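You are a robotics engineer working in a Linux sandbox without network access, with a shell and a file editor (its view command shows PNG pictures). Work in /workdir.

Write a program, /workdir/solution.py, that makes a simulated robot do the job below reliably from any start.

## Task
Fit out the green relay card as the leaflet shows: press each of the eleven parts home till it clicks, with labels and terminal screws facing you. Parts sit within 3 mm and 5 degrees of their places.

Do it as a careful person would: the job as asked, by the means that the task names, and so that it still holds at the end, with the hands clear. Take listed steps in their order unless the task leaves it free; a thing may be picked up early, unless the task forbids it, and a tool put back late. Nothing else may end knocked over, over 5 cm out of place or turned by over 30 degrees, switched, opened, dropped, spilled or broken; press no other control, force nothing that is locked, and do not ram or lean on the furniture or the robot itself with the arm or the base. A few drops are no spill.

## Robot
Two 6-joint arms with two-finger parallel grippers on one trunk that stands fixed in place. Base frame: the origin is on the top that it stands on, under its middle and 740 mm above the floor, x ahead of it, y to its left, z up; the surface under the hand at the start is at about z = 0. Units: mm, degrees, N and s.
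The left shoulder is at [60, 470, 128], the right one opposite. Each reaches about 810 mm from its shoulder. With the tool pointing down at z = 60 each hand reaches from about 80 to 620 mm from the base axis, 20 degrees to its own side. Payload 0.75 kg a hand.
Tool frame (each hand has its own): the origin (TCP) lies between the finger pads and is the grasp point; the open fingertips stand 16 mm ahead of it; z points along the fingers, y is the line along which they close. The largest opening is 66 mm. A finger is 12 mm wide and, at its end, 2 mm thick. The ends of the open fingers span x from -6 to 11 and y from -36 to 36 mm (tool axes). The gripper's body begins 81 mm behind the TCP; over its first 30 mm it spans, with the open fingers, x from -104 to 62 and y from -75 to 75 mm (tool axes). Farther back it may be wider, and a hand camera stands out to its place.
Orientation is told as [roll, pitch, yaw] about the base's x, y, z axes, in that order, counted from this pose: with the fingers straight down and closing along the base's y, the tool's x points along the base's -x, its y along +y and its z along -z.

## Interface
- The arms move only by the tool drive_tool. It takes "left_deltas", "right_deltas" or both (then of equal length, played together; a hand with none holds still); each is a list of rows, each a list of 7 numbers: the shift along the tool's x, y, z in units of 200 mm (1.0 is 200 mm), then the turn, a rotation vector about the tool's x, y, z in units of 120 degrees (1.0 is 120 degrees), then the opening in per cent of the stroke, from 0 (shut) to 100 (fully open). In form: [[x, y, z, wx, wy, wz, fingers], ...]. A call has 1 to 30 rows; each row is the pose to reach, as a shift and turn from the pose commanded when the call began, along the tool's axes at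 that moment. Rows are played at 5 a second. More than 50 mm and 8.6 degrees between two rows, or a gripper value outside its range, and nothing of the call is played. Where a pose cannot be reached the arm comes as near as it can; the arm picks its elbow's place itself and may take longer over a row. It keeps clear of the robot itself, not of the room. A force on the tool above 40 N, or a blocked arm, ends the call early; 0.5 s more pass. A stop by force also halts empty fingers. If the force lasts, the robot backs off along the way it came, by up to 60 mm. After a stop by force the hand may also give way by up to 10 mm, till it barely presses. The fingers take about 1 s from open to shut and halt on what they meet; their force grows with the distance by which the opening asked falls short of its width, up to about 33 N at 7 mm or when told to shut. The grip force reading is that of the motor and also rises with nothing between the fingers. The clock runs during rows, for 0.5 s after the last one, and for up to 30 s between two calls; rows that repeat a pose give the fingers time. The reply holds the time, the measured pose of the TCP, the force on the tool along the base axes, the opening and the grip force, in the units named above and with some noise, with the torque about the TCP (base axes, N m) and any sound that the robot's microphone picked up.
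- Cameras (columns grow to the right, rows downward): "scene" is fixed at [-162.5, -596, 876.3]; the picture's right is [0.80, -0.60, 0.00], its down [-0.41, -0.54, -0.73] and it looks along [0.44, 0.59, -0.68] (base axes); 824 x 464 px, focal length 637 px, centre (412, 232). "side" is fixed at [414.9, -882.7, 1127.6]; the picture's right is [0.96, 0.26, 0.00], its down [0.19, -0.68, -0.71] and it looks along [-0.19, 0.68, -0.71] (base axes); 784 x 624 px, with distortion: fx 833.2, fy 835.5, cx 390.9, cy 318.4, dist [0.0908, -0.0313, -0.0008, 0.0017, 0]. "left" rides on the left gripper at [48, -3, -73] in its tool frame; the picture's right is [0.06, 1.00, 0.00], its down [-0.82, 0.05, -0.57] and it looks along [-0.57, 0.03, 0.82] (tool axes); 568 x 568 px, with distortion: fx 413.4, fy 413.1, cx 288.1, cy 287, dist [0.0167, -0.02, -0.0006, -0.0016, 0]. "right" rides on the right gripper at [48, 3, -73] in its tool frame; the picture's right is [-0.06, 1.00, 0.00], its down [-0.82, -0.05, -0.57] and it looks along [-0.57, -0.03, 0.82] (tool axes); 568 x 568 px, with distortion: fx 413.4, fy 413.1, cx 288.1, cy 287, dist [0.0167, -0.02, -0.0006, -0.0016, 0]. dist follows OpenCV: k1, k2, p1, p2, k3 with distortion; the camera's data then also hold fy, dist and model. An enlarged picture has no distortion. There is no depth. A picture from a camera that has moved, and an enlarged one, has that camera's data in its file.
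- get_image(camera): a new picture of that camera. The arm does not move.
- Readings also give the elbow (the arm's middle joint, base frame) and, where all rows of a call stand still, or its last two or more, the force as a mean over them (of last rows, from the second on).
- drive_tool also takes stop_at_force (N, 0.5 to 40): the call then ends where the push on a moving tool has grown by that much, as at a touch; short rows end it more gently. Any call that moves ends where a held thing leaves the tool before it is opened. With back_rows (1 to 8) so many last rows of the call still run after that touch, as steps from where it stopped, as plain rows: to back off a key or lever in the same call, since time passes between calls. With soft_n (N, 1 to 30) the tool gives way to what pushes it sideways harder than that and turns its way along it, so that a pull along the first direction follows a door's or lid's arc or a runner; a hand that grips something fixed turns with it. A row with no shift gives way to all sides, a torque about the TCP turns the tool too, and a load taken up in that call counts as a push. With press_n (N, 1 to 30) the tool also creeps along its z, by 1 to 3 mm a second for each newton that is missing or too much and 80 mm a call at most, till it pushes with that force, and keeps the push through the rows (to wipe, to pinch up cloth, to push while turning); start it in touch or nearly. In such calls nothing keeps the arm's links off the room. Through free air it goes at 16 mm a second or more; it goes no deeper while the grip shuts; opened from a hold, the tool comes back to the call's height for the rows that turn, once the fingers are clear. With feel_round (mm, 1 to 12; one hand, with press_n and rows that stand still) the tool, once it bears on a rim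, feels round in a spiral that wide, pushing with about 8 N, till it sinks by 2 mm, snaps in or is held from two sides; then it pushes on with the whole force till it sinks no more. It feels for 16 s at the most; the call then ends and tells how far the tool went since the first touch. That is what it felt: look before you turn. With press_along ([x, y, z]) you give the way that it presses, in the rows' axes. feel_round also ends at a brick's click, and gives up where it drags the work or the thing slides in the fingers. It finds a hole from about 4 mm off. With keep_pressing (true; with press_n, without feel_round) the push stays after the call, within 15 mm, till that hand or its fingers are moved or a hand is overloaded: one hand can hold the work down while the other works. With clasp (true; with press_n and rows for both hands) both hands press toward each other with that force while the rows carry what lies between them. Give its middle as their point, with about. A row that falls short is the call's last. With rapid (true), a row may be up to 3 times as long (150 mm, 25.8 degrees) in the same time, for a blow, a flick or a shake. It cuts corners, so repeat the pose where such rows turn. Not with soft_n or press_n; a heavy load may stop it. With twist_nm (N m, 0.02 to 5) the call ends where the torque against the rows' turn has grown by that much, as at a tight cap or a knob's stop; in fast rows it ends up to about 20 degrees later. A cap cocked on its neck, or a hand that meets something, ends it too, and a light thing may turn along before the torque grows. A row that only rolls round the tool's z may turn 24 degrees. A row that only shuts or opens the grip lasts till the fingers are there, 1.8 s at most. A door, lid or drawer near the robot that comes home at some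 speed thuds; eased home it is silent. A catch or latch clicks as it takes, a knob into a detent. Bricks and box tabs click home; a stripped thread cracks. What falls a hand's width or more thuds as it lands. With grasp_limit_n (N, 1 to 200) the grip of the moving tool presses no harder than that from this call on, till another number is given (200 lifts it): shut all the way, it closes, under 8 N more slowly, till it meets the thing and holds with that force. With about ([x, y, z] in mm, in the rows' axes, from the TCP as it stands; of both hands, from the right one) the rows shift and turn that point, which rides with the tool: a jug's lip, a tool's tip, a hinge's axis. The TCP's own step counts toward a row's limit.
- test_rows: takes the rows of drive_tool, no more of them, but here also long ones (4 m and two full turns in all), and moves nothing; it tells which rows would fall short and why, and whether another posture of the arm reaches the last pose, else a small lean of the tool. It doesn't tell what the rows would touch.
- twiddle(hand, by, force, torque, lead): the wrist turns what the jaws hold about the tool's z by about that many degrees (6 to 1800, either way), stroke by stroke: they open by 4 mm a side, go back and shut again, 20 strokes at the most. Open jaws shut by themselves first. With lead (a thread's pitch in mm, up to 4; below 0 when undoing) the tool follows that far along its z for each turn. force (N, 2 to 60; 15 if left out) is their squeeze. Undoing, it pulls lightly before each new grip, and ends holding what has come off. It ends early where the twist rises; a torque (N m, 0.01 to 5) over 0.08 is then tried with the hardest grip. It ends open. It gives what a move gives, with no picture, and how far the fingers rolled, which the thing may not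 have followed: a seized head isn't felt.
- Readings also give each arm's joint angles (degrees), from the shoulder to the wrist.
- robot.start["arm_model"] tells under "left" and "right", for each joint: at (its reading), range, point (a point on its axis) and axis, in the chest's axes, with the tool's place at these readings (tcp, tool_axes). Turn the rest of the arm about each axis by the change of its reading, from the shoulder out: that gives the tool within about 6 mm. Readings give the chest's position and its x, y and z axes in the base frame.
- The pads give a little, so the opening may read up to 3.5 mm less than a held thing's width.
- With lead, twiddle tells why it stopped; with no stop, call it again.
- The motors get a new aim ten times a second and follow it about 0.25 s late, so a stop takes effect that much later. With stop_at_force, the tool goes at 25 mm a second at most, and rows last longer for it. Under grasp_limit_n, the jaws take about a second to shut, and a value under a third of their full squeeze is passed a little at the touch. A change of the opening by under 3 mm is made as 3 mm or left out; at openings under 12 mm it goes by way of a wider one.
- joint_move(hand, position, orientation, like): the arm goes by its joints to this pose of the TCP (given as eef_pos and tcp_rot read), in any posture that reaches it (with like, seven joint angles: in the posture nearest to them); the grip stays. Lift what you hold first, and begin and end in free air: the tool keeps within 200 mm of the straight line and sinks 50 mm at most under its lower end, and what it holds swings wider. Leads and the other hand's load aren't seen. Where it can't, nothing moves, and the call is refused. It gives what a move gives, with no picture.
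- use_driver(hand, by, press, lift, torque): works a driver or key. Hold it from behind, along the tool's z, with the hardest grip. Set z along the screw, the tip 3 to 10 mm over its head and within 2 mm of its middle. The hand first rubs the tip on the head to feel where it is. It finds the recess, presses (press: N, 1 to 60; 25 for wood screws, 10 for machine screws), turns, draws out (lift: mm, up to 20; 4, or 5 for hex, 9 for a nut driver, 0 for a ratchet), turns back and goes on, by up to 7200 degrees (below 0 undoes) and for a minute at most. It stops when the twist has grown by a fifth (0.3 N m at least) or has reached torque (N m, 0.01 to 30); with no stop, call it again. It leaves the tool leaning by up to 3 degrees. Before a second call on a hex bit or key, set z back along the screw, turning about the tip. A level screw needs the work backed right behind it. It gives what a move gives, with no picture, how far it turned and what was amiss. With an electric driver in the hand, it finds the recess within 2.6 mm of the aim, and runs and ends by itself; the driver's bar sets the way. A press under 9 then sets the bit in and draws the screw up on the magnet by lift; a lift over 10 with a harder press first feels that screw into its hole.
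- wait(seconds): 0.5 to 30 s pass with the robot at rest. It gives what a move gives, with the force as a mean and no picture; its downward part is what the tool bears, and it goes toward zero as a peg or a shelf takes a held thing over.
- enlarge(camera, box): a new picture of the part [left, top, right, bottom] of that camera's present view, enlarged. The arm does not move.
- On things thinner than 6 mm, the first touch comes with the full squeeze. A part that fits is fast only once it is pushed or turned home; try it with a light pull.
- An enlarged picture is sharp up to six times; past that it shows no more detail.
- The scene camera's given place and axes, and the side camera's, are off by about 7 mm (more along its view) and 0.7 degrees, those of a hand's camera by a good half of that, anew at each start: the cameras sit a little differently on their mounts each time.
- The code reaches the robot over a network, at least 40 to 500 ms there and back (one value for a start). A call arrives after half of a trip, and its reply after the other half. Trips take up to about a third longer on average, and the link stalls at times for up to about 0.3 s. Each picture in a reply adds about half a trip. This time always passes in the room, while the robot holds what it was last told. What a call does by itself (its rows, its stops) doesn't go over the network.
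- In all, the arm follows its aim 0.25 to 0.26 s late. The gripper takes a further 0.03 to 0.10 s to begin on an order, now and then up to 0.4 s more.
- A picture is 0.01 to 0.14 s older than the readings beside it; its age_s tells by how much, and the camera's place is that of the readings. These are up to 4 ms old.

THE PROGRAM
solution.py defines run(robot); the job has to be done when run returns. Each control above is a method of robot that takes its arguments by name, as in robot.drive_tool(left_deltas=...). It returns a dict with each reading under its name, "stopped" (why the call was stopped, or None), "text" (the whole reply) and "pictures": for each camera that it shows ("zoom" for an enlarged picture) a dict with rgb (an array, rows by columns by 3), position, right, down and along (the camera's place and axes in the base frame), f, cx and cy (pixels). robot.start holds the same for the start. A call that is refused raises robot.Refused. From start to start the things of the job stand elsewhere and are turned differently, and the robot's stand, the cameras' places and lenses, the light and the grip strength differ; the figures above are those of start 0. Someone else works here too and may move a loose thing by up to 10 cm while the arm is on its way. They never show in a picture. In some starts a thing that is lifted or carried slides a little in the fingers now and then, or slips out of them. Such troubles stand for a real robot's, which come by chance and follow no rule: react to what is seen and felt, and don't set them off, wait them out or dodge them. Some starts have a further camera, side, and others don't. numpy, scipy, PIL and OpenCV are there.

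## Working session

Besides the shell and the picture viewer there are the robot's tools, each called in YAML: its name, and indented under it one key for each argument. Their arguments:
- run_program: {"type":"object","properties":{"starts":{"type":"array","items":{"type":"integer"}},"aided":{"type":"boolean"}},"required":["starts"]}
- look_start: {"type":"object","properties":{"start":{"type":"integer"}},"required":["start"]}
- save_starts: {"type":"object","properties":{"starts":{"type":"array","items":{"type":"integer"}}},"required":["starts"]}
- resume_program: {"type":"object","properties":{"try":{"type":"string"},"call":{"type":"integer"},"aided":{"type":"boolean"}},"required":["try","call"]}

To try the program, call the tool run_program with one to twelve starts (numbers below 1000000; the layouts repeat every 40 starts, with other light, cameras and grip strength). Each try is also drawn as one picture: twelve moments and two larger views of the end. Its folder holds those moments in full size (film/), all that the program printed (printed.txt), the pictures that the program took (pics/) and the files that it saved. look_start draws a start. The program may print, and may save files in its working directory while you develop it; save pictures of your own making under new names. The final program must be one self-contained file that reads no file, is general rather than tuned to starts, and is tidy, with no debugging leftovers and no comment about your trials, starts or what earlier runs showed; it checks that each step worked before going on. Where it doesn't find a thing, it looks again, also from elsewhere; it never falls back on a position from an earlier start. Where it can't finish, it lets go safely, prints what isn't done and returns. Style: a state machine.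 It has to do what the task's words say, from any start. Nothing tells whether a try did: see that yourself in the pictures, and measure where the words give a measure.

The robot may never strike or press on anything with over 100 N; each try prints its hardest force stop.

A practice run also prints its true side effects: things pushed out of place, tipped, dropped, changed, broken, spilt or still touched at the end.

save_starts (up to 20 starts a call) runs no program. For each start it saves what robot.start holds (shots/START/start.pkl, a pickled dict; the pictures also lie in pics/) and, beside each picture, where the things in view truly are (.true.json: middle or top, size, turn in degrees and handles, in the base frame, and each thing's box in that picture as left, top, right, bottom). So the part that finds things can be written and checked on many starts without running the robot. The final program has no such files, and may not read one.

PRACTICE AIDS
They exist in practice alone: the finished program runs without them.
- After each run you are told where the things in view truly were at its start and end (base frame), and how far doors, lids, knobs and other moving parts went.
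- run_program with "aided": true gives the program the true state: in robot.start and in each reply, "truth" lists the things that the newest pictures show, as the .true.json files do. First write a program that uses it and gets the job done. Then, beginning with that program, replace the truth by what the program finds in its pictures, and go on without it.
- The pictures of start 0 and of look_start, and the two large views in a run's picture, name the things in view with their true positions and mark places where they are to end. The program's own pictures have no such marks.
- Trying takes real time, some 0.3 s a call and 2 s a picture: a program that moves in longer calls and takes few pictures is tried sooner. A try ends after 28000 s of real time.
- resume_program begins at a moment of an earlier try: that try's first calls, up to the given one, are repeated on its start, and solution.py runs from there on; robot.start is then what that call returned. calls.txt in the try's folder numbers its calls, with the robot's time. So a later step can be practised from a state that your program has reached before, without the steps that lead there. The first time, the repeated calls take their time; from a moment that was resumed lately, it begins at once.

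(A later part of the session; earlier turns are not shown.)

```bash
cd /workdir; cat src/s75_plan.py src/s60_motion.py src/s45_room.py src/s25_hand.py
```

```text
from s72_seek import *


# ---------------------------------------------------------------- choosing a grasp

MOST_TILT = 56 * DEG
FINGER_PLAY = (7, 4.5, 2.5)


@dataclass
class Move:
    """How an arm is to take a part, and where to."""
    cost: float
    arm: Arm
    hold: Hold
    grasp: np.ndarray   # the tool's pose in the part's frame
    opening: float
    target: np.ndarray
    seats: bool


def bearings(kind):
    """For each way in which the fingers may lie on a part: the hold, and the tool's pose in the part's frame."""
    holds, grasps = [], []
    for hold, sign, angle in itertools.product(kind.holds, (1, -1), np.arange(0, 360, 5) * DEG):
        across = sign * np.eye(3)[hold.axis]
        ahead = rot(across * angle) @ np.eye(3)[hold.axis - 1]
        holds.append(hold)
        grasps.append(pose(np.c_[np.cross(across, ahead), across, ahead], hold.middle) @ shift(-TIP))
    return holds, np.array(grasps)


def way_out(tool):
    """The direction nearest to straight up in which the open fingers slide off a part."""
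    return unit(EZ - tool[2, 1] * tool[:3, 1])


def strain(arm, tools, tilt_weight):
    """The cost of holding a hand in these poses; infinite where the arm cannot."""
    tilt = np.arccos(np.clip(-tools[..., 2, 2], -1, 1))
    costs = np.full(tilt.shape, np.inf)
    upright = tools[tilt < MOST_TILT]
    room = np.minimum(*(slack(arm, arm.linkage.solve(shift(0, 0, rise) @ upright)) for rise in (0, 35)))
    costs[tilt < MOST_TILT] = np.where(room > 0, np.exp(-np.abs(room) / (8 * DEG)), np.inf)
    return costs + tilt_weight * tilt ** 2 + 8 * tools[..., 2, 1] ** 2


def crowding(room, least, scale):
    return np.where(room > least, 3 * np.exp(-np.abs(room - least) / scale), np.inf)


def body_crowding(tools, costs, blocks):
    """The costs with that of the room for the gripper's body added."""
    costs, open_to = costs.copy(), np.isfinite(costs)
    costs[open_to] += crowding(clearance(tools[open_to], BODY_BALLS, blocks), 0, 4)
    return costs


def place_tips(kind, hold, grasp, stations, seats):
    """Shifts a grasp over the held faces to where it grips well and has room.

    The stations are the part's poses, each with the blocks round it.  Gives the cost, the grasp and the opening.
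    """
    plane = np.delete(np.eye(3), hold.axis, 0)
    half = plane @ hold.half
    offsets = np.stack(np.meshgrid(*np.linspace(-np.maximum(0.8 * half, 4), np.maximum(0.8 * half, 4), 11).T), -1).reshape(-1, 2)
    edge = offsets[:, None] + np.outer(np.linspace(-5, 5, 15), plane @ grasp[:3, 0])
    touch = np.clip((half - np.abs(edge)).min(-1) / min(3.5, half.min()), 0, 1)
    contact = (edge * touch[..., None]).sum(1) / np.maximum(touch.sum(1), 1e-6)[:, None]
    costs = np.where(touch.mean(1) > 0.08, hold.cost - 0.8 * np.log(touch.mean(1) + 1e-6), np.inf)
    costs += 0.4 * dot(contact / half, contact / half)
    if seats:
        costs += 0.04 * norm((hold.middle + contact @ plane - kind.crown) * (1, 1, 0) @ plane.T) ** 2
    grasps = np.array([shift(offset @ plane) @ grasp for offset in offsets])
    for frame, _ in stations:
        costs[clearance(frame @ grasps, finger_balls(hold.width)[::2], []) < -0.5] = np.inf
    grasps, costs = grasps[np.isfinite(costs)], costs[np.isfinite(costs)]
    if not len(costs):
        return np.inf, grasp, FULL_GAP
    openings = np.minimum(hold.width + 2 * np.array(FINGER_PLAY), FULL_GAP)
    for frame, blocks in stations[::-1]:
        blocks = [block for block in blocks + blocks_of(kind.shape, frame) if block.distance(frame[None, :3, 3])[0] < 90]
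        rooms = np.array([clearance(frame @ grasps, finger_balls(opening), blocks, -9, 6) for opening in openings])
        costs = costs + crowding(rooms, 0.3, 1.5).min(0)
    best = costs.argmin()
    return costs[best], grasps[best], openings[rooms[:, best].argmax()]


def spots(kind, frame, blocks, count, seed):
    """Poses in which a part, now in frame, could be laid down on free table, and what speaks against each."""
    shape, random = kind.shape, np.random.default_rng(seed)
    places = random.uniform((70, -280, 8), (450, 380, 8), (count, 3))
    room = np.min([block.distance(places) for block in blocks], 0) - shape.radius
    places, room = places[room > 12], room[room > 12]
    rests = np.array(kind.rests())
    present = np.max([rests @ twin[:3, :3] @ -frame[2, :3] for twin in kind.twins], 0)
    chances = 1 + len(rests) * (present == present.max())
    chosen = random.choice(len(rests), len(places), p=chances / chances.sum())
    uprights = [shift(0, 0, max((shape.corners - shape.middle) @ down)) @ pose(standing(down)) @ shift(-shape.middle)
                for down in rests]
    frames = np.array([pose(rot(EZ * random.uniform(0, 2 * np.pi)), place * (1, 1, 0)) @ uprights[rest]
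                       for place, rest in zip(places, chosen)])
    return frames, 1.5 * np.exp(-room / 20) + 1.5 * (present < present.max())[chosen]


def resting_place(bench, arm, kind, load):
    """The handiest pose in which to lay down what a hand holds."""
    blocks = bench.fixed_blocks()
    frames, costs = spots(kind, arm.tool @ load.frame, blocks, 3000, 0)
    tools = frames @ inv(load.frame)
    costs = body_crowding(tools, costs + strain(arm, tools, 0.6), blocks)
    costs += norm(tools[:, :3, 3] - arm.tool[:3, 3]) / 200 + np.maximum(-clearance(tools, finger_balls(arm.gap), []), 0)
    return frames[costs.argmin()]


class Planner:
    """Finds the next move for a part: into its seat, or to a spot from where that can be done."""

    def __init__(self, bench, part, seat, failures):
        self.bench, self.part, self.kind = bench, part, part.kind
        self.holds, self.grasps = bearings(part.kind)
        self.blocks = bench.fixed_blocks(part)
        self.seats = [seat @ twin for twin in part.kind.twins]
        self.seed = len(failures)
        self.hold_costs = np.array([hold.cost for hold in self.holds])
        self.take = self.costs_at(part.frame, 0.6)
        for arm, tool in failures:
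            alike = [apart(tool, part.frame @ grasp) < np.array([25, 25 * DEG]) for grasp in self.grasps]
            self.take[bench.arms.index(arm)] += 2.0 * np.all(alike, 1)
        self.fit = np.array([self.costs_at(frame, 3.0) for frame in self.seats])

    def costs_at(self, frame, tilt_weight):
        """For each arm and bearing: the cost of holding the part in this pose."""
        tools = frame @ self.grasps
        return np.array([body_crowding(tools, strain(arm, tools, tilt_weight), self.blocks) for arm in self.bench.arms])

    def best_move(self, source, targets, costs, seats, tries):
        """The best move by costs for each target, arm and bearing, once the fingers' room is counted in."""
        best = None
        costs = costs + self.hold_costs
        queue = costs.min((0, 1))
        for _ in range(tries):
            index = queue.argmin()
            if queue[index] >= (best.cost if best else np.inf):
                break
            target, arm = np.unravel_index(costs[..., index].argmin(), costs.shape[:2])
            hold, stations = self.holds[index], [(source, self.blocks), (targets[target], self.blocks)]
            extra, grasp, opening = place_tips(self.kind, hold, self.grasps[index], stations, seats)
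            cost = costs[target, arm, index] + extra - hold.cost
            if cost < (best.cost if best else np.inf):
                best = Move(cost, self.bench.arms[arm], hold, grasp, opening, targets[target], seats)
            queue += min(extra - hold.cost, 2) / 2 * (np.abs(self.grasps[:, :3, 1:3] - self.grasps[index, :3, 1:3]).max((1, 2)) < 0.2)
            queue[index] = np.inf
        return best

    def into_seat(self, source, take, tries):
        return self.best_move(source, self.seats, take + self.fit, True, tries)

    def rough_costs(self, frames, costs):
        """For each pose of the part: the least cost of holding it there too, by the joints alone."""
        least = np.full(len(frames), np.inf)
        for arm, row in zip(self.bench.arms, costs + self.hold_costs):
            usable = np.flatnonzero(np.isfinite(row))
            for first in range(0, len(usable), 20):
                some = usable[first:first + 20]
                tools = frames[:, None] @ self.grasps[some]
                low = (tools[..., 2, :3] @ BODY_CORNERS.T).min(-1) + tools[..., 2, 3] < 6
                least = np.minimum(least, np.where(low, np.inf, strain(arm, tools, 0.6) + row[some]).min(1))
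        return least

    def by_way_of_table(self):
        """The first of two moves, with the cost of both."""
        take = self.take.copy()
        for index in np.flatnonzero(np.isfinite(take).any(0)):
            if index % 2:
                take[:, index] = np.inf
            else:
                take[:, index] += place_tips(self.kind, self.holds[index], self.grasps[index],
                                             [(self.part.frame, self.blocks)], False)[0] - self.hold_costs[index]
        frames, against = spots(self.kind, self.part.frame, self.blocks, 5000, self.seed)
        rough = against + self.rough_costs(frames, take) + np.minimum(self.rough_costs(frames, self.fit.min(0)), 30)
        take = np.where(np.isfinite(take), self.take, np.inf)
        moves = []
        for index in np.argsort(rough)[:min(np.isfinite(rough).sum(), 150)]:
            there = self.costs_at(frames[index], 0.6)
            onward = min((there + self.fit + self.hold_costs).min(), 30)
            moves.append((against[index] + (take + there + self.hold_costs).min() + onward, onward, index, there))
        best = None
        for _, onward, index, there in sorted(moves, key=lambda entry: entry[0])[:4]:
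            move = self.best_move(self.part.frame, [frames[index]], (take + there)[None], False, 6)
            if move:
                second = self.into_seat(frames[index], there, 3)
                move.cost += against[index] + (second.cost if second else 30)
                best = move if best is None or move.cost < best.cost else best
        return best

    def next_move(self):
        direct = self.into_seat(self.part.frame, self.take, 30)
        if direct and direct.cost < 5:
            return direct
        return min(filter(None, (direct, self.by_way_of_table())), key=lambda move: move.cost, default=None)
from s45_room import *
from s55_calib import *


# ---------------------------------------------------------------- finding a way

JOINT_MARGIN = np.array([8, 5, 24, 70, 8, 10]) * DEG
LEAST_WRIST_BEND = 14 * DEG
WAY_ROOM = 17.0


def slack(arm, joints):
    """How far joint angles stay inside the range that is used; below zero where they do not."""
    low, high = arm.linkage.limits.T + (JOINT_MARGIN, -JOINT_MARGIN)
    low[4], high[2] = LEAST_WRIST_BEND, 168 * DEG
    return np.nan_to_num(np.minimum(joints - low, high - joints).min(-1), nan=-1)


def lifted(arm, tool, points, level):
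    """Poses that raise the lowest point to level: straight up while the arm reaches, then by the shoulder."""
    rise = level - (apply(tool, points[:, :3])[:, 2] - points[:, 3]).min()
    poses = [tool]
    while rise > 0.1:
        step = min(rise, 10 + 10 * len(poses), 35)
        higher = shift(0, 0, step) @ poses[-1]
        if slack(arm, arm.linkage.solve(higher)) < -2 * DEG:
            reach = norm((poses[-1][:3, 3] - arm.linkage.shoulder)[:2])
            higher = arm.linkage.tool(arm.linkage.solve(poses[-1]) - np.eye(6)[1] * step / max(reach, 200))
        poses.append(higher)
        rise -= step
    return poses


def sweep(arm, start, goal):
    """Poses from start to goal with all joints turning evenly, gentle at both ends."""
    first, last = arm.linkage.solve(start), arm.linkage.solve(goal)
    probes = [arm.linkage.tool(first + (last - first) * share) for share in np.linspace(0, 1, 7)]
    steps = np.array([apart(a, b) for a, b in zip(probes, probes[1:])]) / (44, 6.5 * DEG)
    length = np.r_[0, np.cumsum(steps.max(1) + 1e-6)]
    strides = np.r_[0.4, np.ones(int(length[-1] + 0.1)), 0.5, 0.1]
    shares = np.interp(np.cumsum(strides) / strides.sum() * length[-1], length, np.linspace(0, 1, 7))
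    return [arm.linkage.tool(first + (last - first) * share) for share in shares]


def home_pose(arm):
    return pose(tool_axes(0), arm.linkage.shoulder * (1, 1, 0) + (230, 0, 230))


def route(arm, goal, points, blocks):
    """A clear way for the hand (its points) to goal: up, across and down."""
    start = arm.tool
    first, last = arm.linkage.solve(start), arm.linkage.solve(goal)
    drawn_in = arm.linkage.solve(home_pose(arm))
    drawn_in[[0, 5]] = (first + last)[[0, 5]] / 2
    ways = []
    for by_way_of in ([], [arm.linkage.tool(drawn_in)]):
        for level in (WAY_ROOM + 5, 50, 70, 90, 130, 190):
            up, down = lifted(arm, start, points, level), lifted(arm, goal, points, level)[::-1]
            stops = [up[-1], *by_way_of, down[0]]
            across = [step for a, b in zip(stops, stops[1:]) for step in sweep(arm, a, b)]
            dense = [step for a, b in zip([up[-1]] + across, across) for step in line(a, b, 16)]
            room = clearance(dense, points, blocks).min()
            ways.append((room, up[1:] + across + down[1:]))
            if room >= WAY_ROOM:
                return ways[-1][1]
    room, way = max(ways, key=lambda entry: entry[0])
    if room < min(4, clearance(start, points, blocks)[0] - 1):
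        raise Trouble('there is no clear way')
    return way


def outlooks(arm, targets, distance, slants, rolls=8):
    """Tool poses in reach whose camera sees a target between the fingers, slanted that far from above."""
    sight = unit(np.array([-0.5, 0, 0.87]))
    level = rot(EY * np.arcsin(-sight[0]))
    leans = [rot(np.array([np.cos(a), np.sin(a), 0]) * slant * DEG)
             for slant in slants for a in np.arange(8 if slant else 1) * np.pi / 4]
    axes = np.array([lean @ tool_axes(yaw) @ level for lean in leans for yaw in np.arange(rolls) * 2 * np.pi / rolls])
    targets = np.reshape(targets, (-1, 1, 3))
    tools = np.tile(np.eye(4), (len(targets), len(axes), 1, 1))
    tools[..., :3, :3], tools[..., :3, 3] = axes, targets - axes @ (arm.mount[:3, 3] + distance * sight)
    tools = tools.reshape(-1, 4, 4)
    return tools[slack(arm, arm.linkage.solve(tools)) > 0]
from s25_hand import *


# ---------------------------------------------------------------- obstacles

@dataclass
class Block:
    """A box about a frame's origin, grown by rounding across that frame's z."""
    frame: np.ndarray
    half: np.ndarray
    rounding: float = 0.0

    def distance(self, points):
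        beyond = np.abs(apply(inv(self.frame), points)) - self.half
        across = norm(np.maximum(beyond[:, :2], 0)) + np.minimum(beyond[:, :2].max(1), 0) - self.rounding
        return (np.hypot(np.maximum(across, 0), np.maximum(beyond[:, 2], 0))
                + np.minimum(np.maximum(across, beyond[:, 2]), 0))


def blocks_of(shape, frame):
    """A block round each solid of a shape, but for the slight ones."""
    bounds = [(solid.rings.min((0, 1)), solid.rings.max((0, 1))) for solid in shape.solids]
    return [Block(frame @ shift((low + high) / 2), (high - low) / 2) for low, high in bounds
            if (high - low).min() > 0.5 and (high - low).max() > 4.5]


def rod(start, end, radius):
    start, end = np.array(start, float), np.array(end, float)
    along = unit(end - start)
    across = unit(np.cross(along, (0.36, 0.8, 0.48)))
    return Block(pose(np.c_[across, np.cross(along, across), along], (start + end) / 2),
                 EZ * norm(end - start) / 2, radius)


def clearance(tools, points, blocks, floor=0.0, far=30.0):
    """For each tool pose, how far its points (with their radii) stay off the blocks and the table."""
    tools = np.reshape(tools, (-1, 4, 4))
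    placed = (points[:, :3] @ np.swapaxes(tools[:, :3, :3], 1, 2) + tools[:, None, :3, 3]).reshape(-1, 3)
    radii = np.tile(points[:, 3], len(tools))
    room = np.minimum(placed[:, 2] - floor - radii, far)
    x, y, z = placed.T.copy()
    for block in blocks:
        reach = np.abs(block.frame[:3, :3]) @ (block.half + block.rounding * (EX + EY)) + far + points[:, 3].max()
        middle = block.frame[:3, 3]
        near = np.flatnonzero((z < middle[2] + reach[2]) & (np.abs(x - middle[0]) < reach[0])
                              & (np.abs(y - middle[1]) < reach[1]))
        if len(near):
            room[near] = np.minimum(room[near], block.distance(placed[near]) - radii[near])
    return room.reshape(len(tools), len(points)).min(1)
from s20_models import *


# ---------------------------------------------------------------- the gripper

TIP = np.array([3.5, 0, 16.5])
FULL_GAP = 66.0
FINGER_SECTIONS = np.array([  # z, the two ends along x, the inner and the outer face
    (TIP[2], -1.5, 8.5, 0, 1.7), (-36, -20.2, 19, 5.1, 25), (-45, -23.5, 28, 5.9, 27),
    (-58, -28, 28, 7.1, 27), (-81, -21, 21, 7.1, 27)])
HAND_BOXES = (  # the ends along x, the half width and the ends along z
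    (-18, 18, 75, -110, -81), (-63, 35, 21, -145, -100), (-115, -63, 22, -145, -94),
    (42, 64, 12, -96, -73), (-35, 35, 28, -235, -145))


def finger_rings(gap, side, sections=FINGER_SECTIONS):
    return np.array([[(x, side * (gap / 2 + y), z) for x, y in ((a, inner), (b, inner), (b, outer), (a, outer))]
                     for z, a, b, inner, outer in sections])


def finger_shape(gap):
    return Shape([Solid(finger_rings(gap, side)[k:k + 2], 'black', drawn=k == 0)
                  for side in (-1, 1) for k in range(3)])


def grid_points(low, high, spacing):
    """Points on the faces of a box."""
    points = np.array(list(itertools.product(*(np.linspace(a, b, 2 + int((b - a) / spacing))
                                               for a, b in zip(low, high)))))
    return points[((points == low) | (points == high)).any(1)]


def balls(points, radius):
    return np.c_[points, np.broadcast_to(radius, len(points))]


BODY_BALLS = balls(np.vstack([grid_points((a, -half, low), (b, half, high), 27)
                              for a, b, half, low, high in HAND_BOXES]), 5)
BODY_CORNERS = BODY_BALLS[ConvexHull(BODY_BALLS[:, :3]).vertices, :3]


def finger_balls(gap):
    """Points on the fingers, each with the room that it needs."""
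    depths = np.array([0, 2, 4.5, 7.5, 11, 15, 20, 26, 33, 42, 52, 62, 75])
    sections = np.array([np.interp(depths, TIP[2] - FINGER_SECTIONS[:, 0], column) for column in FINGER_SECTIONS.T]).T
    rings = np.vstack([finger_rings(gap, side, sections) for side in (-1, 1)])
    points = np.concatenate([rings, (rings[:, ::2] + rings[:, 1::2]) / 2], 1).reshape(-1, 3)
    return balls(points, 0.03 * (TIP[2] - points[:, 2]))


def hand_balls(gap):
    return np.vstack([finger_balls(gap), BODY_BALLS])
```

```bash
cd /workdir; cat src/s20_models.py src/s40_kin.py; cat dev/live.py src/devlog.py; cat dev/lg.sh dev/tr.sh dev/xs.py dev/ed.py
```

```text
from s10_shape import *


# ---------------------------------------------------------------- the card and its parts

ONTO_FRONT = turn(EX * np.pi / 2)
BOARD_TOP = 16.0
SOCKETS_X = (-87, -29, 29, 87)
HEADERS = {'orange': (-85, 3), 'green': (-20, 4), 'grey': (65, 6)}


def card_shape():
    top = BOARD_TOP
    solids = [box(0, 0, 240, 170, 14.4, top, 'board'), box(0, 0, 250, 180, 0, 14.4, 'frame', 2.3),
              box(-62, -3, 46, 26, top, 28, 'black', bevels=(0, 1.4)),
              box(55, -13.5, 44, 10.1, top, 24.05, 'white'), box(55, 7.5, 30, 10.1, top, 24.05, 'white'),
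              box(-5, -14.5, 22, 6.8, top, 18.7, 'black', 0.3)]
    lines = []
    for side in (-1, 1):
        solids += [box(136 * side, 0, 22, 24, 0, 4, 'frame', 1.0),
                   box(137 * side, 0, 9, 9, 4, 7, 'frame', drawn=False)]
    for x in SOCKETS_X:
        solids.append(box(x, 55, 40.05, 32.05, 18.5, 26.05, 'socket'))
        lines += loop(rectangle(x, 54.95, 44.4, 36.45, top + 0.08), 0.7)
    for colour, (x, poles) in HEADERS.items():
        solids += [box(x, -61.5, 5 * poles + 5, 13.05, top, 27.05, colour),
                   box(x, -56.15, 5 * poles + 5, 2.35, 27.05, 33, colour)]
    solids += [box(9 * i - 29.1, -37.45, 1.55, 3.2, top, 16.9, 'beige') for i in range(14)]
    solids += [cylinder(x, y, 4.1, top, 25, 'blue') for x, y in ((-12, 12), (2, 12), (100, -30))]
    return Shape(solids, lines)


def plug_base():
    """The black base and the pins that the relays and the timer share."""
    return [box(0, 0, 36, 28, 5.9, 11.7, 'black', 0.6)] + [
        box(x, y, 2, 2, 0, 5.9, 'beige', drawn=False) for x in (-12.5, -5.5, 1.5, 13) for y in (-9, 9)]


def relay_shape():
    top, foot = rectangle(0, 0, 34.75, 26.75, 41.7), rectangle(0, 0, 34.75, 26.75, 11.7)
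    return Shape(plug_base() + [
        box(0, 0, 35.5, 27.5, 11.7, 41.9, 'glass', drawn=False),
        patch(rectangle(-4, 0, 24.15, 20.2, 0), 42, 'white'),
        patch(rectangle(-11, -5.3, 5.25, 4, 0), 42.03, 'black'),
        patch(rectangle(-7.05, 4.45, 1.9, 9.3, 0), 42.03, 'black'),
        patch(rectangle(0, 8.4, 33.3, 5.2, 0), 14.05, 'white').moved(ONTO_FRONT),
        box(0, 0, 32, 24, 36, 37, 'inner', drawn=False), cylinder(12.6, 7, 2.1, 40, 41.45, 'lamp'),
        cylinder(7.05, 0, 7.7, 16.45, 31, 'copper'), box(7, 0, 17, 17, 31, 32.5, 'grey', drawn=False),
        box(7, 0, 17, 17, 11.7, 16.45, 'grey', drawn=False),
    ], loop(top, 0.9) + [(a, b, 0.9) for a, b in zip(top, foot)])


def timer_shape():
    return Shape(plug_base() + [
        box(0, 0, 35.5, 27.45, 11.7, 46, 'yellow', 1.2), cylinder(6, 0, 10.1, 46, 46.05, 'white', 24),
        cylinder(6, 0, 6.55, 46, 47.4, 'black', 16),
        cylinder(-12.05, 6, 1.65, 46, 46.85, 'lamp'), cylinder(-12.05, -6, 1.65, 46, 46.85, 'red')])


def processor_shape():
    return Shape([
        box(0, 0, 52, 32, 8, 9.6, 'blue'), box(-10, 0, 24, 24, 9.6, 12.5, 'steel'),
        box(10, 0, 7.9, 7.9, 9.6, 10.5, 'black'), box(22.25, 0, 7.5, 8.75, 9.6, 12.8, 'steel', 0.8),
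        box(0, -10.5, 38, 4, 0, 8, 'black', drawn=False), box(0, 10.5, 24, 4, 0, 8, 'black', drawn=False),
    ] + [box(-10, 3.79 * k, 24, 1.4, 12.5, 22, 'steel') for k in range(-3, 4)])


def terminal_shape(colour):
    poles = HEADERS[colour][1]
    places = 5 * (np.arange(poles) - (poles - 1) / 2)
    return Shape([box(0, 0, 5 * poles, 14.6, 8.35, 24.1, colour, 0.4),
                  box(0, 3.6, 5 * poles, 7.4, 0, 8.35, colour, bevels=(0.8, 0))]
                 + [patch(rectangle(x, 1.17, 3.3, 5.5, 0), 24.1, 'black') for x in places]
                 + [cylinder(x, 17.2, 2.15, 7.3, 7.35, 'steel').moved(ONTO_FRONT) for x in places])


def fuse_shape(colour):
    blade = [(-2.75, 6.7), (-2.75, 1.05), (-1.7, 0), (1.7, 0), (2.75, 1.05), (2.75, 6.7)]
    return Shape([box(0, 0, 4.25, 18.45, 6.7, 17.6, colour, 0.4), box(0, 0, 5.2, 19, 17.6, 19.3, colour, 0.4)]
                 + [Solid([[(x, y + middle, z) for y, z in blade] for x in (-0.4, 0.4)], 'steel')
                    for middle in (-4.7, 4.7)])


def cover_shape():
    top, foot = rectangle(0, 0, 52, 32, 30.3), rectangle(0, 0, 52, 32, 0.5)
    return Shape([box(0, 0, 52.6, 32.6, 0, 30.6, 'glass', drawn=False)],
                 loop(top, 0.9) + loop(foot, 0.9) + [(a, b, 0.9) for a, b in zip(top, foot)])


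CARD = card_shape()
HOLDER = Shape([box(0, 0, 48, 200, 0, 13, 'black')])
TRAY = Shape([box(0, 0, 104, 84, 0, 2.5, 'red', drawn=False)] + [box(x, 0, 3, 90, 1, 30, 'red') for x in (-53.5, 53.5)]
             + [box(0, y, 110, 3, 1, 30, 'red') for y in (-43.5, 43.5)])
LEAFLET_SLOPE = turn(-EY * 60 * DEG)
LEAFLET = Shape([box(153, 0, 306, 420, -70, 0, 'white')])
WALL = Shape([box(100, 0, 200, 2000, 0, 1500, 'white')])


@dataclass(eq=False)
class Thing:
    shape: Shape
    frame: np.ndarray

    @property
    def middle(self):
        return apply(self.frame, self.shape.middle)


@dataclass(eq=False)
class Hold:
    """Two opposite faces of a box on a part, by which the fingers may take it."""
    axis: int
    middle: np.ndarray
    half: np.ndarray
    cost: float

    @property
    def width(self):
        return 2 * self.half[self.axis]


def holds(x, y, width, depth, low, high, /, **costs):
    return [Hold('xyz'.index(axis), np.array([x, y, (low + high) / 2]), np.array([width, depth, high - low]) / 2, cost)
            for axis, cost in costs.items()]


@dataclass(eq=False)
class Kind:
    """A kind of part and how it sits on the card."""
    name: str
    shape: Shape
    colour: str        # the colour by which it stands out, if any
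    seats: list        # where its origin lies when it is home
    travel: float      # how far it goes from meeting its socket till it is home
    force: float       # about how hard it has to be pressed
    crown: tuple       # the point of its top that lies over its pins
    holds: list
    keyed: bool = True

    def __post_init__(self):
        self.hull = ConvexHull(self.shape.corners)
        self.twins = [np.eye(4)] if self.keyed else [np.eye(4), turn(EZ * np.pi)]

    def rests(self):
        """The directions, in its own frame, that may point down when it lies on something level."""
        normals, heights = self.hull.equations[:, :3], -(self.hull.equations @ np.r_[self.shape.middle, 1])
        feet = self.shape.middle + normals * heights[:, None]
        steady = (feet @ normals.T + self.hull.equations[:, 3]).max(1) < 0.15
        steady &= self.shape.opaque.any() | (normals[:, 2] < 0.9)
        rests = [-EZ]
        for normal in normals[steady][np.argsort(heights[steady])]:
            if all(normal @ twin[:3, :3] @ rest < np.cos(14 * DEG) for rest in rests for twin in self.twins):
                rests.append(normal)
        return rests

    def gap(self, first, second):
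        """Distance and angle between two of its poses."""
        middle = shift(self.shape.middle)
        return min((apart(first @ twin @ middle, second @ middle) for twin in self.twins), key=lambda pair: pair[1])


def fuse_kind(colour, x):
    return Kind(colour + ' fuse', fuse_shape(colour), colour, [(x, -3, 21.3)], 6.7, 6, (0, 0, 19.3),
                holds(0, 0, 4.6, 18.6, 6.7, 17, x=0, y=0) + holds(0, 0, 4.6, 14, 0, 19.3, z=3), keyed=False)


def terminal_kind(colour):
    x, poles = HEADERS[colour]
    return Kind(colour + ' terminal block', terminal_shape(colour), None if colour == 'grey' else colour,
                [(x, -65.1, 18.7)], 8.3, 18, (0, 3.6, 24.1),
                holds(0, 0, 5 * poles, 14.6, 8.35, 24.1, x=0, y=0.2) + holds(0, 3.6, 5 * poles, 7, 0, 24.1, z=1))


KINDS = [  # in the leaflet's order
    Kind('processor module', processor_shape(), 'blue', [(55, -3, 16)], 8, 18, (-2, 0, 22),
         holds(-10, 0, 24, 24.1, 9.6, 22, x=0.3, y=0) + holds(0, 0, 52, 32, 2, 16, y=3)),
    fuse_kind('red', -75),
    fuse_kind('beige', -49),
    Kind('fuse cover', cover_shape(), None, [(-62, -3, 16)], 12, 14, (0, 0, 30.6),
         holds(0, 0, 52.6, 32.6, 5, 30.6, x=1, y=0), keyed=False),
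    Kind('relay', relay_shape(), None, [(SOCKETS_X[k], 55, 20) for k in (0, 1, 3)], 6, 24, (0, 0, 42),
         holds(0, 0, 35.5, 27.5, 12, 42, x=0.2, y=0)),
    Kind('timer module', timer_shape(), 'yellow', [(SOCKETS_X[2], 55, 20)], 6, 24, (-7, 0, 46),
         holds(0, 0, 35.5, 27.5, 12, 46, x=0.2, y=0)),
    terminal_kind('grey'),
    terminal_kind('green'),
    terminal_kind('orange'),
]


@dataclass(eq=False)
class Part(Thing):
    """One of the eleven.  Its frame is None while it is not known where it is."""
    kind: Kind = None
    seat: tuple = None
    home: bool = False
from s00_head import *


# ---------------------------------------------------------------- kinematics

FINGERS_DOWN = np.diag([-1.0, 1.0, -1.0])
REAL_JOINTS = [0, 1, 3, 4, 5, 6]
JOINT_AXES = (2, 1, 1, 2, 1, 2)


def spin(axis, angles):
    """Rotation matrices about a coordinate axis, for an array of angles."""
    a, b = (axis + 1) % 3, (axis + 2) % 3
    result = np.zeros(np.shape(angles) + (3, 3))
    result[..., axis, axis] = 1
    result[..., a, a] = result[..., b, b] = np.cos(angles)
    result[..., b, a] = np.sin(angles)
    result[..., a, b] = -result[..., b, a]
    return result


def tool_axes(yaw, pitch=0.0):
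    """The tool pointing down, tipped back by pitch, its camera facing the way yaw."""
    return rot(EZ * yaw) @ rot(EY * pitch) @ FINGERS_DOWN


class Linkage:
    """The geometry of one arm.  Joint angles count alike for both arms."""

    def __init__(self, model, chest):
        points, axes = np.array(model['point']), np.array(model['axis'])
        self.signs = np.array([axes[0, 2], 1, 1, axes[0, 2], 1, axes[0, 2]])
        self.limits = np.sort(np.array(model['range'])[REAL_JOINTS] * self.signs[:, None], 1) * DEG
        self.shoulder = points[1] + chest
        angles = self.angles(model['at'])
        upper = (spin(2, angles[0]) @ spin(1, angles[1])).T @ (points[3] - points[1])
        self.upper, self.upper_lean = norm(upper), np.arctan2(upper[0], upper[2])
        self.forearm, self.hand = norm(points[5] - points[3]), norm(model['tcp'] - points[5])
        self.links = np.array([0 * EZ, upper * (1, 0, 1), self.forearm * EZ, 0 * EZ, 0 * EZ, self.hand * EZ])

    def angles(self, readings):
        return np.array(readings)[REAL_JOINTS] * self.signs * DEG

    def chain(self, joints):
        """The tool's pose, and a point and the direction of each joint's axis."""
        axes, origin, points, directions = np.eye(3), self.shoulder, [], []
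        for axis, angle, link in zip(JOINT_AXES, joints, self.links):
            points.append(origin)
            directions.append(axes[:, axis])
            axes = axes @ spin(axis, angle)
            origin = origin + axes @ link
        return pose(axes, origin), np.array(points), np.array(directions)

    def tool(self, joints):
        return self.chain(joints)[0]

    def jacobian(self, joints, point=None):
        """Motion of a point on the tool (the TCP if none), and the tool's turn, for each joint."""
        tool, points, directions = self.chain(joints)
        return np.c_[np.cross(directions, (tool[:3, 3] if point is None else point) - points), directions].T

    def solve(self, tools):
        """Joint angles for tool poses, with the wrist bent down; NaN where out of reach."""
        wrist = tools[..., :3, 3] - self.hand * tools[..., :3, 2] - self.shoulder
        span = norm(wrist)
        cosine = (span ** 2 - self.upper ** 2 - self.forearm ** 2) / (2 * self.upper * self.forearm)
        bend = np.arccos(np.where(np.abs(cosine) < 1, cosine, np.nan))
        waist = np.arctan2(wrist[..., 1], wrist[..., 0])
        lift = (np.arctan2(norm(wrist[..., :2]), wrist[..., 2]) - self.upper_lean
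                - np.arctan2(self.forearm * np.sin(bend), self.upper + self.forearm * cosine))
        elbow = bend + self.upper_lean
        hand = np.swapaxes(spin(2, waist) @ spin(1, lift + elbow), -1, -2) @ tools[..., :3, :3]
        return np.stack([waist, lift, elbow, np.arctan2(hand[..., 1, 2], hand[..., 0, 2]),
                         np.arccos(np.clip(hand[..., 2, 2], -1, 1)), np.arctan2(hand[..., 2, 1], -hand[..., 2, 0])], -1)
import sys; sys.path[:0]=['/workdir/dev']
import ex
from ex import *
from s90_main import *
import traceback
def save(job):
    r=job.setbacks; job.setbacks=None; checkpoint(job); job.setbacks=r
def go(robot,resume=None,until=None,tweak=None,most=8,each=3):
    if resume is None:
        r=Counted(robot,0); job=Job(r)
    elif isinstance(resume[0],int):
        b=rebuilt(resume[0]); job=Job.__new__(Job); attach(robot,b,resume[1]); b.refuted=[]
        job.__dict__.update(bench=b,state=State.CHOOSE,waiting=list(b.parts),part=None,seat=None,last_seen=None,arm=None,move=None,load=None,failures=[],picks=0,presses=0,mishaps=0)
    else:
        job=restore(*resume); attach(robot,job.bench,resume[1])
    job.setbacks=(Trouble,robot.Refused)
    if tweak: tweak(job)
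    try:
        while job.state is not State.DONE and not (until and until(job)):
            save(job); job.step()
            if job.state is State.RECOVER:
                most-=1
                if job.mishaps>=each and job.part: job.mishaps=max(job.mishaps,MOST_MISHAPS)
                if most<0: DEV('ABORT'); break
        save(job)
    except Exception:
        DEV(traceback.format_exc()); print(traceback.format_exc())
def true(arm,name):
    o=arm.robot.get_image(camera=arm.side); t=o['truth']
    if isinstance(t,dict): t=t.get('things') or [x for v in t.values() for x in (v['things'] if isinstance(v,dict) else v)]
    return ' '.join(f"T{x['centre']} yaw {x['yaw']} tilt {x['tilt']}" for x in t if name in x['name'])
def load(robot,run,n):
    job=restore(run,n); attach(robot,job.bench,n); job.setbacks=(Trouble,robot.Refused); return job
import glob,json,re
def recall(run,call,gap=None,side=None):
    """job at the last checkpoint before a call, and the shot of that call"""
    d=f'/workdir/runs/{run}'; calls=[int(l.split()[0]) for l in open(d+'/calls.txt') if 'enlarge' in l]
    files=sorted(glob.glob(d+'/pics/*_zoom.png'),key=lambda f:int(f.split('/')[-1].split('_')[0])); f=dict(zip(calls[::-1],files[::-1]))[call]
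    job=restore(run,max(n for n in (int(re.findall(r'ck(\d+)',c)[0]) for c in glob.glob(d+'/ck*.pkl')) if n<call))
    info={}
    try: info=json.loads([l for l in open(d+'/looks.txt') if l.startswith(f'{call} ')][0].split(' ',1)[1])
    except Exception: pass
    b=job.bench; a=getattr(b,side or info.get('side') or job.arm.side)
    data=json.load(open(f.replace('.png','.json'))); data['rgb']=cv2.imread(f)[:,:,::-1].copy()
    a.local_offsets=np.array(info.get('local',np.zeros(6))); a.gap=gap if gap is not None else info.get('gap',a.gap)
    a.read_joints=a.linkage.solve(camera_pose(data)@inv(a.told_mount))
    return job,a.placed(Shot(None,[Picture(data,a.balance)],arm=a,joints=a.read_joints,gap=a.gap))
_look=Arm.look
def _logged(self,*a,**k):
    s=_look(self,*a,**k)
    with open('looks.txt','a') as f: print(devlog.CALLS[0],json.dumps(dict(side=self.side,gap=self.gap,local=self.local_offsets.tolist())),file=f)
    return s
Arm.look=_logged
def remount(b):
    c=b.calibration
    for a in b.arms:
        m=c.mounts[a][0]; C=carry(m[:3,3],TIP,np.eye(3)); c.mounts[a]=m,C.T@belief(.05,.4*DEG)@C
    for _ in range(4): c.improve()
import numpy as np,time,cv2
T0=time.time(); N=[0]; ON=[True]; CALLS=[0]
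def fmt(v):
    if isinstance(v,np.ndarray) or isinstance(v,(list,tuple)) and v and isinstance(v[0],(float,np.floating)):
        v=np.array(v,float)
        if v.shape==(4,4): v=np.r_[v[:3,3],cv2.Rodrigues(v[:3,:3].copy())[0].ravel()]
        if v.shape==(6,): v=v*[1,1,1,57.3,57.3,57.3]; return '['+' '.join(f'{x:.1f}' for x in v[:3])+' | '+' '.join(f'{x:.1f}' for x in v[3:])+']'
        return '['+' '.join(f'{x:.2f}' if abs(x)<2 else f'{x:.1f}' for x in v.ravel())+']'
    return f'{v:.2f}' if isinstance(v,(float,np.floating)) else str(v)
def DEV(*a,**k):
    if ON[0]:
        with open('log.txt','a') as f: print(f'{time.time()-T0:4.0f} #{CALLS[0]}',*map(fmt,a),*(f'{n}={fmt(v)}' for n,v in k.items()),file=f)
def SNAP(tag,view,shape,frame):
    if not ON[0]: return
    import ex
    N[0]+=1; cv2.imwrite(f'x{N[0]:03d}_{tag.split()[0]}.jpg',ex.crop(view,[(shape,frame)],380,half=1.35*shape.radius+8,label=f'{N[0]} {tag}')); DEV('   snap',N[0],tag)
#!/bin/bash
# short log of runs
for d in /workdir/runs/$1*; do echo "=== $d"; grep -v -E "snap [0-9]+ |== (CHOOSE|SEARCH|ENTER|PRESS |RELEASE|VERIFY|RECOVER|SET_DOWN)|register|lifted|spotted" $d/log.txt | sed -E 's/^ *[0-9]+ //; s/stopped=None//; s/trim=\[0.00 0.00 0.00\] //' | cut -c1-${2:-150}; done
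#!/bin/bash
# context before each trouble: run, lines before
for d in /workdir/runs/$1*; do echo "=== $d"; grep -v -E "snap [0-9]+ |== (CHOOSE|SEARCH|ENTER|PRESS |RELEASE|VERIFY|RECOVER|SET_DOWN|BACK|INSP|PICK|CARRY)|lifted|register q=0.00" $d/log.txt | sed -E 's/^ *[0-9]+ //; s/stopped=None//; s/trim=\[[^]]*\] //; s/support=[0-9.]+//; s/terminal block/t/; s/the hand was stopped//' | grep -B${2:-5} -A${3:-0} -E "TROUBLE|Traceback" | cut -c1-135; done
import sys,glob,cv2
sys.path.insert(0,'/workdir/dev'); import ba
ims=[]
for a in sys.argv[1:]:
    run,*sel=a.split(':'); d=glob.glob(f'/workdir/runs/{run}*' if '_' not in run else f'/workdir/runs/{run.replace("_","_start")}')[0]
    for f in sorted(glob.glob(d+'/x*.jpg')):
        n=int(f.split('/x')[-1][:3]); tag=f.split('_')[-1][:-4]
        if not sel or any(s==tag or s[0].isdigit() and int(s.split('-')[0])<=n<=int(s.split('-')[-1]) for s in sel[0].split(',')): ims.append(cv2.imread(f))
ba.sheet(ims,min(len(ims),5 if len(ims)<16 else 7),sc=1 if len(ims)<16 else .72)
def sub(f,a,b,c=1):
    f='/workdir/src/'+[x for x in __import__('os').listdir('/workdir/src') if x.startswith(f)][0] if '/' not in f else f
    s=open(f).read(); assert a in s,(f,a); open(f,'w').write(s.replace(a,b,c))
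def between(f,a,b,new):
    f='/workdir/src/'+[x for x in __import__('os').listdir('/workdir/src') if x.startswith(f)][0] if '/' not in f else f
    s=open(f).read(); i=s.index(a); j=s.index(b,i) if b else len(s); open(f,'w').write(s[:i]+new+s[j:])
```

```bash
cd /workdir; cat src/s72_seek.py src/s66_detect.py
```

```text
from s70_bench import *


# ---------------------------------------------------------------- looking for the parts

def survey(bench):
    """Calibrates both arms, looks the table over and notes what stands on it."""
    bench.things = [Thing(LEAFLET, shift(420, y, 0) @ LEAFLET_SLOPE) for y in (-560, -140, 280)]
    bench.things.append(Thing(WALL, shift(610, 0, 0)))
    for arm in bench.arms:
        arm.jump(home_pose(arm))
    bench.out, shots = set(), []
    for arm, count in ((bench.left, 4), (bench.right, 3)):
        shots += bench.calibrate(arm, count)
        need = own_cells(bench, arm)
        for shot in shots:
            need *= 1 - bench.sight(shot.arm, shot.arm.placed(shot).camera[None], CELLS)[0] * shot.unhidden(CELLS)
        shots += bench.scan(arm, CELLS, need)
    boxes = find_box(shots, HOLDER, 'black'), find_box(shots, TRAY, 'red')
    bench.things = find_leaflets(shots, bench.card) + [thing for thing in boxes if thing]
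    spot_parts(bench, shots, 0.45)


def own_cells(bench, arm):
    """1 for the cells of the table on an arm's side, else 0."""
    bare = np.min([block.distance(CELLS) for block in bench.stand], 0) > 0
    return 1.0 * (bare & ((CELLS[:, 1] > 0) == (arm is bench.left)))


def spot_parts(bench, shots, least):
    """Seeks the missing parts in these shots, the most striking kinds first."""
    lookouts = [Lookout(shot, bench.known()) for shot in shots]
    for kind in sorted(KINDS, key=lambda k: (not k.shape.opaque.any(), k.shape.radius < 25, not k.colour, not k.keyed)):
        missing = [part for part in bench.parts if part.kind is kind and part.frame is None]
        placed = [part for part in bench.parts if part.frame is not None]
        if not missing:
            continue
        blocks = bench.fixed_blocks() + [Block(part.frame @ shift(part.shape.middle), part.shape.high - part.shape.middle)
                                         for part in placed]
        for rating, frame in candidates(lookouts, bench.known(), blocks, kind, len(missing)):
            middle = apply(frame, kind.shape.middle)
            taken = any(norm(middle - part.middle) < 25 for part in placed if part.kind is kind)
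            refuted = any(norm(middle - place) < 10 for other, place in bench.refuted if other is kind)
            if missing and rating > least and not taken and not refuted:
                placed.append(missing.pop())
                placed[-1].frame = frame
                DEV('spotted', kind.name, rating, frame)
                for lookout in lookouts:
                    lookout.blank(placed[-1], 3)


def search(bench, part, last_seen):
    """Looks for a part round where it was last, then all over the table."""
    shots = []
    for arm in bench.arms:
        arm.opening = FULL_GAP
    for reach in (130, 2000):
        near = norm((CELLS - last_seen)[:, :2]) < reach
        for arm in sorted(bench.arms, key=lambda arm: norm(arm.linkage.shoulder - last_seen)):
            for shot in bench.scan(arm, CELLS, near * own_cells(bench, arm)):
                shots.append(shot)
                spot_parts(bench, [shot], 0.66)
                if part.frame is not None:
                    return
        spot_parts(bench, shots, 0.55 if reach < 200 else 0.42)
        if part.frame is not None:
            return
    bench.refuted = []
    raise Trouble('it is nowhere to be seen')


def close_view(bench, part, earlier):
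    """A view of a part from close by, and from another side than the earlier ones."""
    middle, radius = part.middle, part.shape.radius
    others = bench.known(part)
    probes = apply(part.frame, part.shape.middle + (part.shape.high - part.shape.middle) * spread_directions(14))
    choices = []
    for arm in bench.arms:
        tools = bench.free_outlooks(arm, middle, 190, (22, 40))
        eyes = (tools @ arm.mount)[:, :3, 3]
        worth = {tuple(eye): among(View(shift(eye), []), others, middle, radius).unhidden(probes).mean()
                 + sum(min(norm(eye - view.camera[:3, 3]), 170) / 200 for view in earlier) + norm((eye - middle)[:2]) / 400
                 for eye in np.unique(eyes.round(), axis=0)}
        bias = 0.15 * (arm in bench.out) - norm(arm.linkage.shoulder - middle) / 600
        choices += [(worth[tuple(eye)] + bias - 0.06 * effort, arm, tool)
                    for eye, tool, effort in zip(eyes.round(), tools, bench.effort(arm, tools))]
    if not choices:
        raise Trouble('it lies out of reach')
    _, arm, tool = max(choices, key=lambda choice: choice[0])
    arm.opening = FULL_GAP
    bench.go(arm, tool)
    shot = bench.look(arm, middle + (radius + 35) * spread_directions(20))
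    bench.register(shot)
    for thing in others:
        if isinstance(thing, Part) and not thing.home or thing.shape is HOLDER:
            refresh(bench, shot, thing)
    return among(shot, others, middle, radius + 30)


def refresh(bench, shot, thing):
    """Sets a thing's place by a shot, if it shows there."""
    view = among(shot, bench.known(thing), thing.middle, thing.shape.radius)
    fit = fit_shape([view], thing.shape, thing.frame, [4, 2.5, 1.5, 1], 1.5, belief((3, 3, 1), 0.7 * DEG))
    if fit.quality > 0.6 and fit.support > 60:
        thing.frame = fit.frame


def inspect(bench, part):
    """Looks at a part till it is clear how it lies.  Gives whether it is there at all."""
    kind, views = part.kind, []
    ways = [(0, part.frame)]
    for _ in range(3):
        views.insert(0, close_view(bench, part, views))
        lowest = apply(part.frame, kind.shape.corners)[:, 2].min()
        arguments = views, kind, part.middle, 14
        ways = [rated(views, kind, frame, LYING) for _, frame in ways]
        ways = distinct(kind, ways + readings(*arguments, kind.rests(), lowest * (lowest > 5)), 4)
        if 0.42 < ways[0][0] < 0.7 and kind.shape.radius < 25:
            ways = distinct(kind, ways + readings(*arguments, spread_directions(70), max(lowest, 1)), 4)
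        DEV('inspect', kind.name, [float(w[0]) for w in ways], ways[0][1], moved=kind.gap(ways[0][1], part.frame))
        SNAP(f'inspect {ways[0][0]:.2f}', views[0], kind.shape, ways[0][1])
        if ways[0][0] < 0.45:
            return False
        part.frame = ways[0][1]
        if ways[0][0] > 0.62 and all(rating < ways[0][0] - 0.1 / len(views) for rating, _ in ways[1:]):
            return True
    return ways[0][0] > 0.52
from s65_find import *


# ---------------------------------------------------------------- finding parts

LYING = belief((6, 6, 1.5), (1.5 * DEG, 1.5 * DEG, 15 * DEG))
ANYHOW = belief(10, 15 * DEG)


def among(shot, things, middle, radius):
    """A shot as a view in which these things may hide what lies within radius of middle."""
    eye = shot.camera[:3, 3]
    near = [thing for thing in things
            if norm(np.cross(thing.middle - eye, unit(middle - eye))) < thing.shape.radius + radius]
    return View(shot.camera, shot.pictures, shot.blockers + [(thing.shape, thing.frame, -0.3) for thing in near])


def corner_map(logs, weights, sigma):
    """Where a picture has edges in more than one direction."""
    du, dv = (cv2.Sobel(logs, cv2.CV_32F, *order, scale=1 / 8) for order in ((1, 0), (0, 1)))
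    products = np.dstack([dot(du, du), dot(du, dv), dot(dv, dv)])
    energy = products[..., 0] + products[..., 2]
    strong = np.maximum(energy - 4 * np.median(energy), 0) / (energy + 1e-9)
    uu, uv, vv = cv2.split(cv2.GaussianBlur(products * (weights * strong / (energy + 0.003))[..., None], (0, 0), sigma))
    return 4 * (uu + vv - np.hypot(uu - vv, 2 * uv))


class Lookout:
    """Tells where a shot shows something that the known things do not account for."""

    def __init__(self, shot, things):
        self.shot, picture = shot, shot.pictures[0]
        steps = np.arange(0.5, picture.size[0] - 1, 2)
        grid = np.stack(np.meshgrid(steps, steps), -1)
        self.logs = np.log(picture.sample(grid, 1.4) + DARK_FLOOR)
        self.rays = unit(np.dstack([(grid - picture.centre) / picture.f, np.ones(grid.shape[:2])])) @ shot.camera[:3, :3].T
        self.points = shot.camera[:3, 3] + self.rays * (shot.camera[2, 3] - 10) / np.maximum(-self.rays[..., 2:], 0.01)
        self.clearness = (np.clip((560 - norm(self.points - shot.camera[:3, 3])) / 400, 0, 1) * -self.rays[..., 2]) ** 0.3
        self.weights = ((self.points[..., :2] > TABLE[0]) & (self.points[..., :2] < TABLE[1])).all(-1).astype(np.float32)
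        self.expected = np.full(grid.shape[:2], UNKNOWN)
        for shape, frame, margin in shot.blockers:
            self.blank(Thing(shape, frame), margin + 1)
        for thing in things:
            if thing.shape in (CARD, HOLDER, TRAY):
                self.expected = np.minimum(self.expected, self.render(thing, 0))
            else:
                self.blank(thing, 3 + 0.04 * thing.shape.radius)

    def render(self, thing, margin):
        rays = self.rays[1::3, 1::3]
        hit = thing.shape.cast(apply(inv(thing.frame), self.shot.camera[:3, 3]),
                               rays.reshape(-1, 3) @ thing.frame[:3, :3], margin, False)[1]
        return cv2.resize(thing.shape.colours[hit].reshape(rays.shape[:2]).astype(np.uint8),
                          self.weights.shape, interpolation=cv2.INTER_NEAREST)

    def blank(self, thing, margin):
        self.weights *= self.render(thing, margin) == UNKNOWN

    def hints(self, kind):
        """Places where a part of this kind may lie: their promise, this shot and the point."""
        if kind.colour:
            alike = likeness(LOG_PALETTE, COLOUR[kind.colour]) > 0.2
            alike[UNKNOWN] = False
        else:
            alike = np.arange(UNKNOWN + 1) < UNKNOWN
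        weights = self.weights * (1 - 0.9 * cv2.dilate(alike[self.expected].astype(np.float32), np.ones((7, 7))))
        sigma = 0.3 * kind.shape.radius
        if kind.colour:
            suits = likeness(self.logs, COLOUR[kind.colour], 0.5) ** 2
            promise = cv2.GaussianBlur(suits * weights, (0, 0), sigma) * np.sqrt(np.maximum(
                corner_map(self.logs, self.weights * cv2.dilate(suits, np.ones((5, 5))), sigma), 0))
        else:
            promise = corner_map(self.logs, weights, sigma)
        size = 2 * int(sigma) + 1
        peaks = (promise == cv2.dilate(promise, np.ones((size, size)))) & (promise > 0.02)
        whole = cv2.GaussianBlur(self.weights, (0, 0), 1.5 * sigma, borderType=cv2.BORDER_CONSTANT)
        return [(value, self.shot, point) for value, point in zip((promise * self.clearness * whole ** 2)[peaks], self.points[peaks])]


def standing(down):
    """Axes that point this direction of a thing straight down."""
    return Rotation.align_vectors([-EZ], [down])[0].as_matrix()


def spread_directions(count):
    heights = (2 * np.arange(count) + 1) / count - 1
    angles = np.arange(count) * np.pi * (3 - np.sqrt(5))
    return np.c_[np.sqrt(1 - heights[:, None] ** 2) * np.c_[np.cos(angles), np.sin(angles)], heights]


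def guesses(view, kind, point, radius, downs, floor):
    """The poses, along the line of sight to point, in which a kind's outline suits a view best."""
    shape, eye = kind.shape, view.camera[:3, 3]
    heights = floor + ((shape.corners - shape.middle) @ np.transpose(downs)).max(0)
    middles = eye + np.outer(eye[2] - heights, point - eye) / (eye[2] - point[2])
    grain = max(shape.radius / 28, 0.9 * norm(point - eye) / view.pictures[0].f)
    window = Window(view, view.pictures[0], middles[heights.argmax()], 1.15 * shape.radius + radius + 3, grain)
    found = []
    for down, middle in zip(downs, middles):
        upright = pose(standing(down)) @ shift(-shape.middle)
        turned = sorted((window.match(shape, pose(rot(EZ * yaw), middle) @ upright, radius)
                         for yaw in np.arange(0, 360, 12) * DEG), key=lambda entry: -entry[0])
        found += [(score - 0.015 * min(rank, 5), frame) for rank, (score, frame) in enumerate(turned)]
    return [frame for _, frame in distinct(kind, found, 7)]


def distinct(kind, ways, count):
    """The best few of these rated poses that differ in how the part is turned."""
    best = []
    for rating, frame in sorted(ways, key=lambda way: -way[0]):
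        if len(best) < count and all(kind.gap(frame, other)[1] > 28 * DEG for _, other in best):
            best.append((rating, frame))
    return best


def rated(views, kind, frame, prior):
    """A rating (0 to 1) and the pose for a part that is fitted to these views."""
    shape, spacing = kind.shape, kind.shape.radius / 16
    frame = fit_shape(views, shape, frame, [4, 3, 2, 1.5], spacing, prior).frame
    fits = [fit_shape([view], shape, frame, [2.5, 1.5, 0.8], spacing, belief(2, 1.5 * DEG)) for view in views]
    marks = np.array([fit.quality for fit in fits])
    if shape.opaque.any():
        marks += 0.35 * ([view.colour_match(shape, fit.frame, kind.colour) for view, fit in zip(views, fits)] - marks)
    seen = np.array([fit.support / max(fit.quality, 0.01) for fit in fits])
    unusual = 0.08 * (frame[2, 2] < -0.9)
    return marks @ seen / max(seen.sum(), 4.5 * shape.radius * len(views)) - unusual, frame


def readings(views, kind, point, radius, downs, floor=0.0):
    """The ways in which a part may lie near point, with their ratings, the best one first."""
    ways = [rated(views, kind, frame, ANYHOW if floor else LYING)
            for frame in guesses(views[0], kind, point, radius, downs, floor)]
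    loose = [rated(views, kind, frame, ANYHOW) for _, frame in distinct(kind, ways, 3)]
    return distinct(kind, ways + [(rating - 0.04, frame) for rating, frame in loose], 4)


def best_views(shots, things, middle, radius, count):
    """The views that show a place best."""
    probes = middle + radius * 0.7 * spread_directions(12) * (1, 1, 0.3)
    views = [among(shot, things, middle, radius + 10) for shot in shots]
    worth = np.array([view.colours(probes)[1].mean() ** 2 / norm(view.camera[:3, 3] - middle) for view in views])
    return [views[index] for index in np.argsort(-worth)[:count] if worth[index] > 0.5 * worth.max()]


def floor_at(things, point):
    """The height of what lies under a point."""
    above = np.r_[point[:2], 60]
    return max([0] + [60 - thing.shape.cast(apply(inv(thing.frame), above), -thing.frame[None, 2, :3])[0][0]
                      for thing in things if thing.shape in (CARD, HOLDER, TRAY)])


def fits_in(kind, frame, blocks):
    """Whether a part could lie there: on something, and not inside anything."""
    shape = kind.shape
    points = np.vstack([shape.corners, shape.middle + 0.5 * (shape.corners - shape.middle), shape.middle])
    return -9 < clearance(frame, balls(points, 0), blocks)[0] < 9


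def candidates(lookouts, things, blocks, kind, wanted):
    """Where parts of a kind seem to lie: ratings and poses, the best one first."""
    found, tried = [], []
    radius = kind.shape.radius
    for _, shot, point in sorted((hint for lookout in lookouts for hint in lookout.hints(kind)), key=lambda hint: -hint[0]):
        eye = shot.camera[:3, 3]
        if any(norm(np.cross(place - eye, unit(point - eye))) < reach for place, reach in tried):
            continue
        view = among(shot, things, point, 2 * radius)
        ways = readings([view], kind, point, 0.75 * radius, kind.rests(), 0.7 * floor_at(things, point))
        middle = apply(ways[0][1], kind.shape.middle)
        if ways[0][0] > 0.4:
            views = best_views([lookout.shot for lookout in lookouts], things, middle, radius, 3) or [view]
            ways = [rated(views, kind, frame, prior) for _, frame in ways[:3] for prior in (LYING, ANYHOW)]
        found.append(max(((rating * fits_in(kind, frame, blocks), frame) for rating, frame in ways), key=lambda way: way[0]))
        tried.append((middle, 1.1 * radius) if found[-1][0] > 0.62 else (point, 0.5 * radius))
        if sum(rating > 0.76 - 0.02 * len(found) for rating, _ in found) >= wanted or len(found) > 14:
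            break
    return sorted(found, key=lambda way: -way[0])
```

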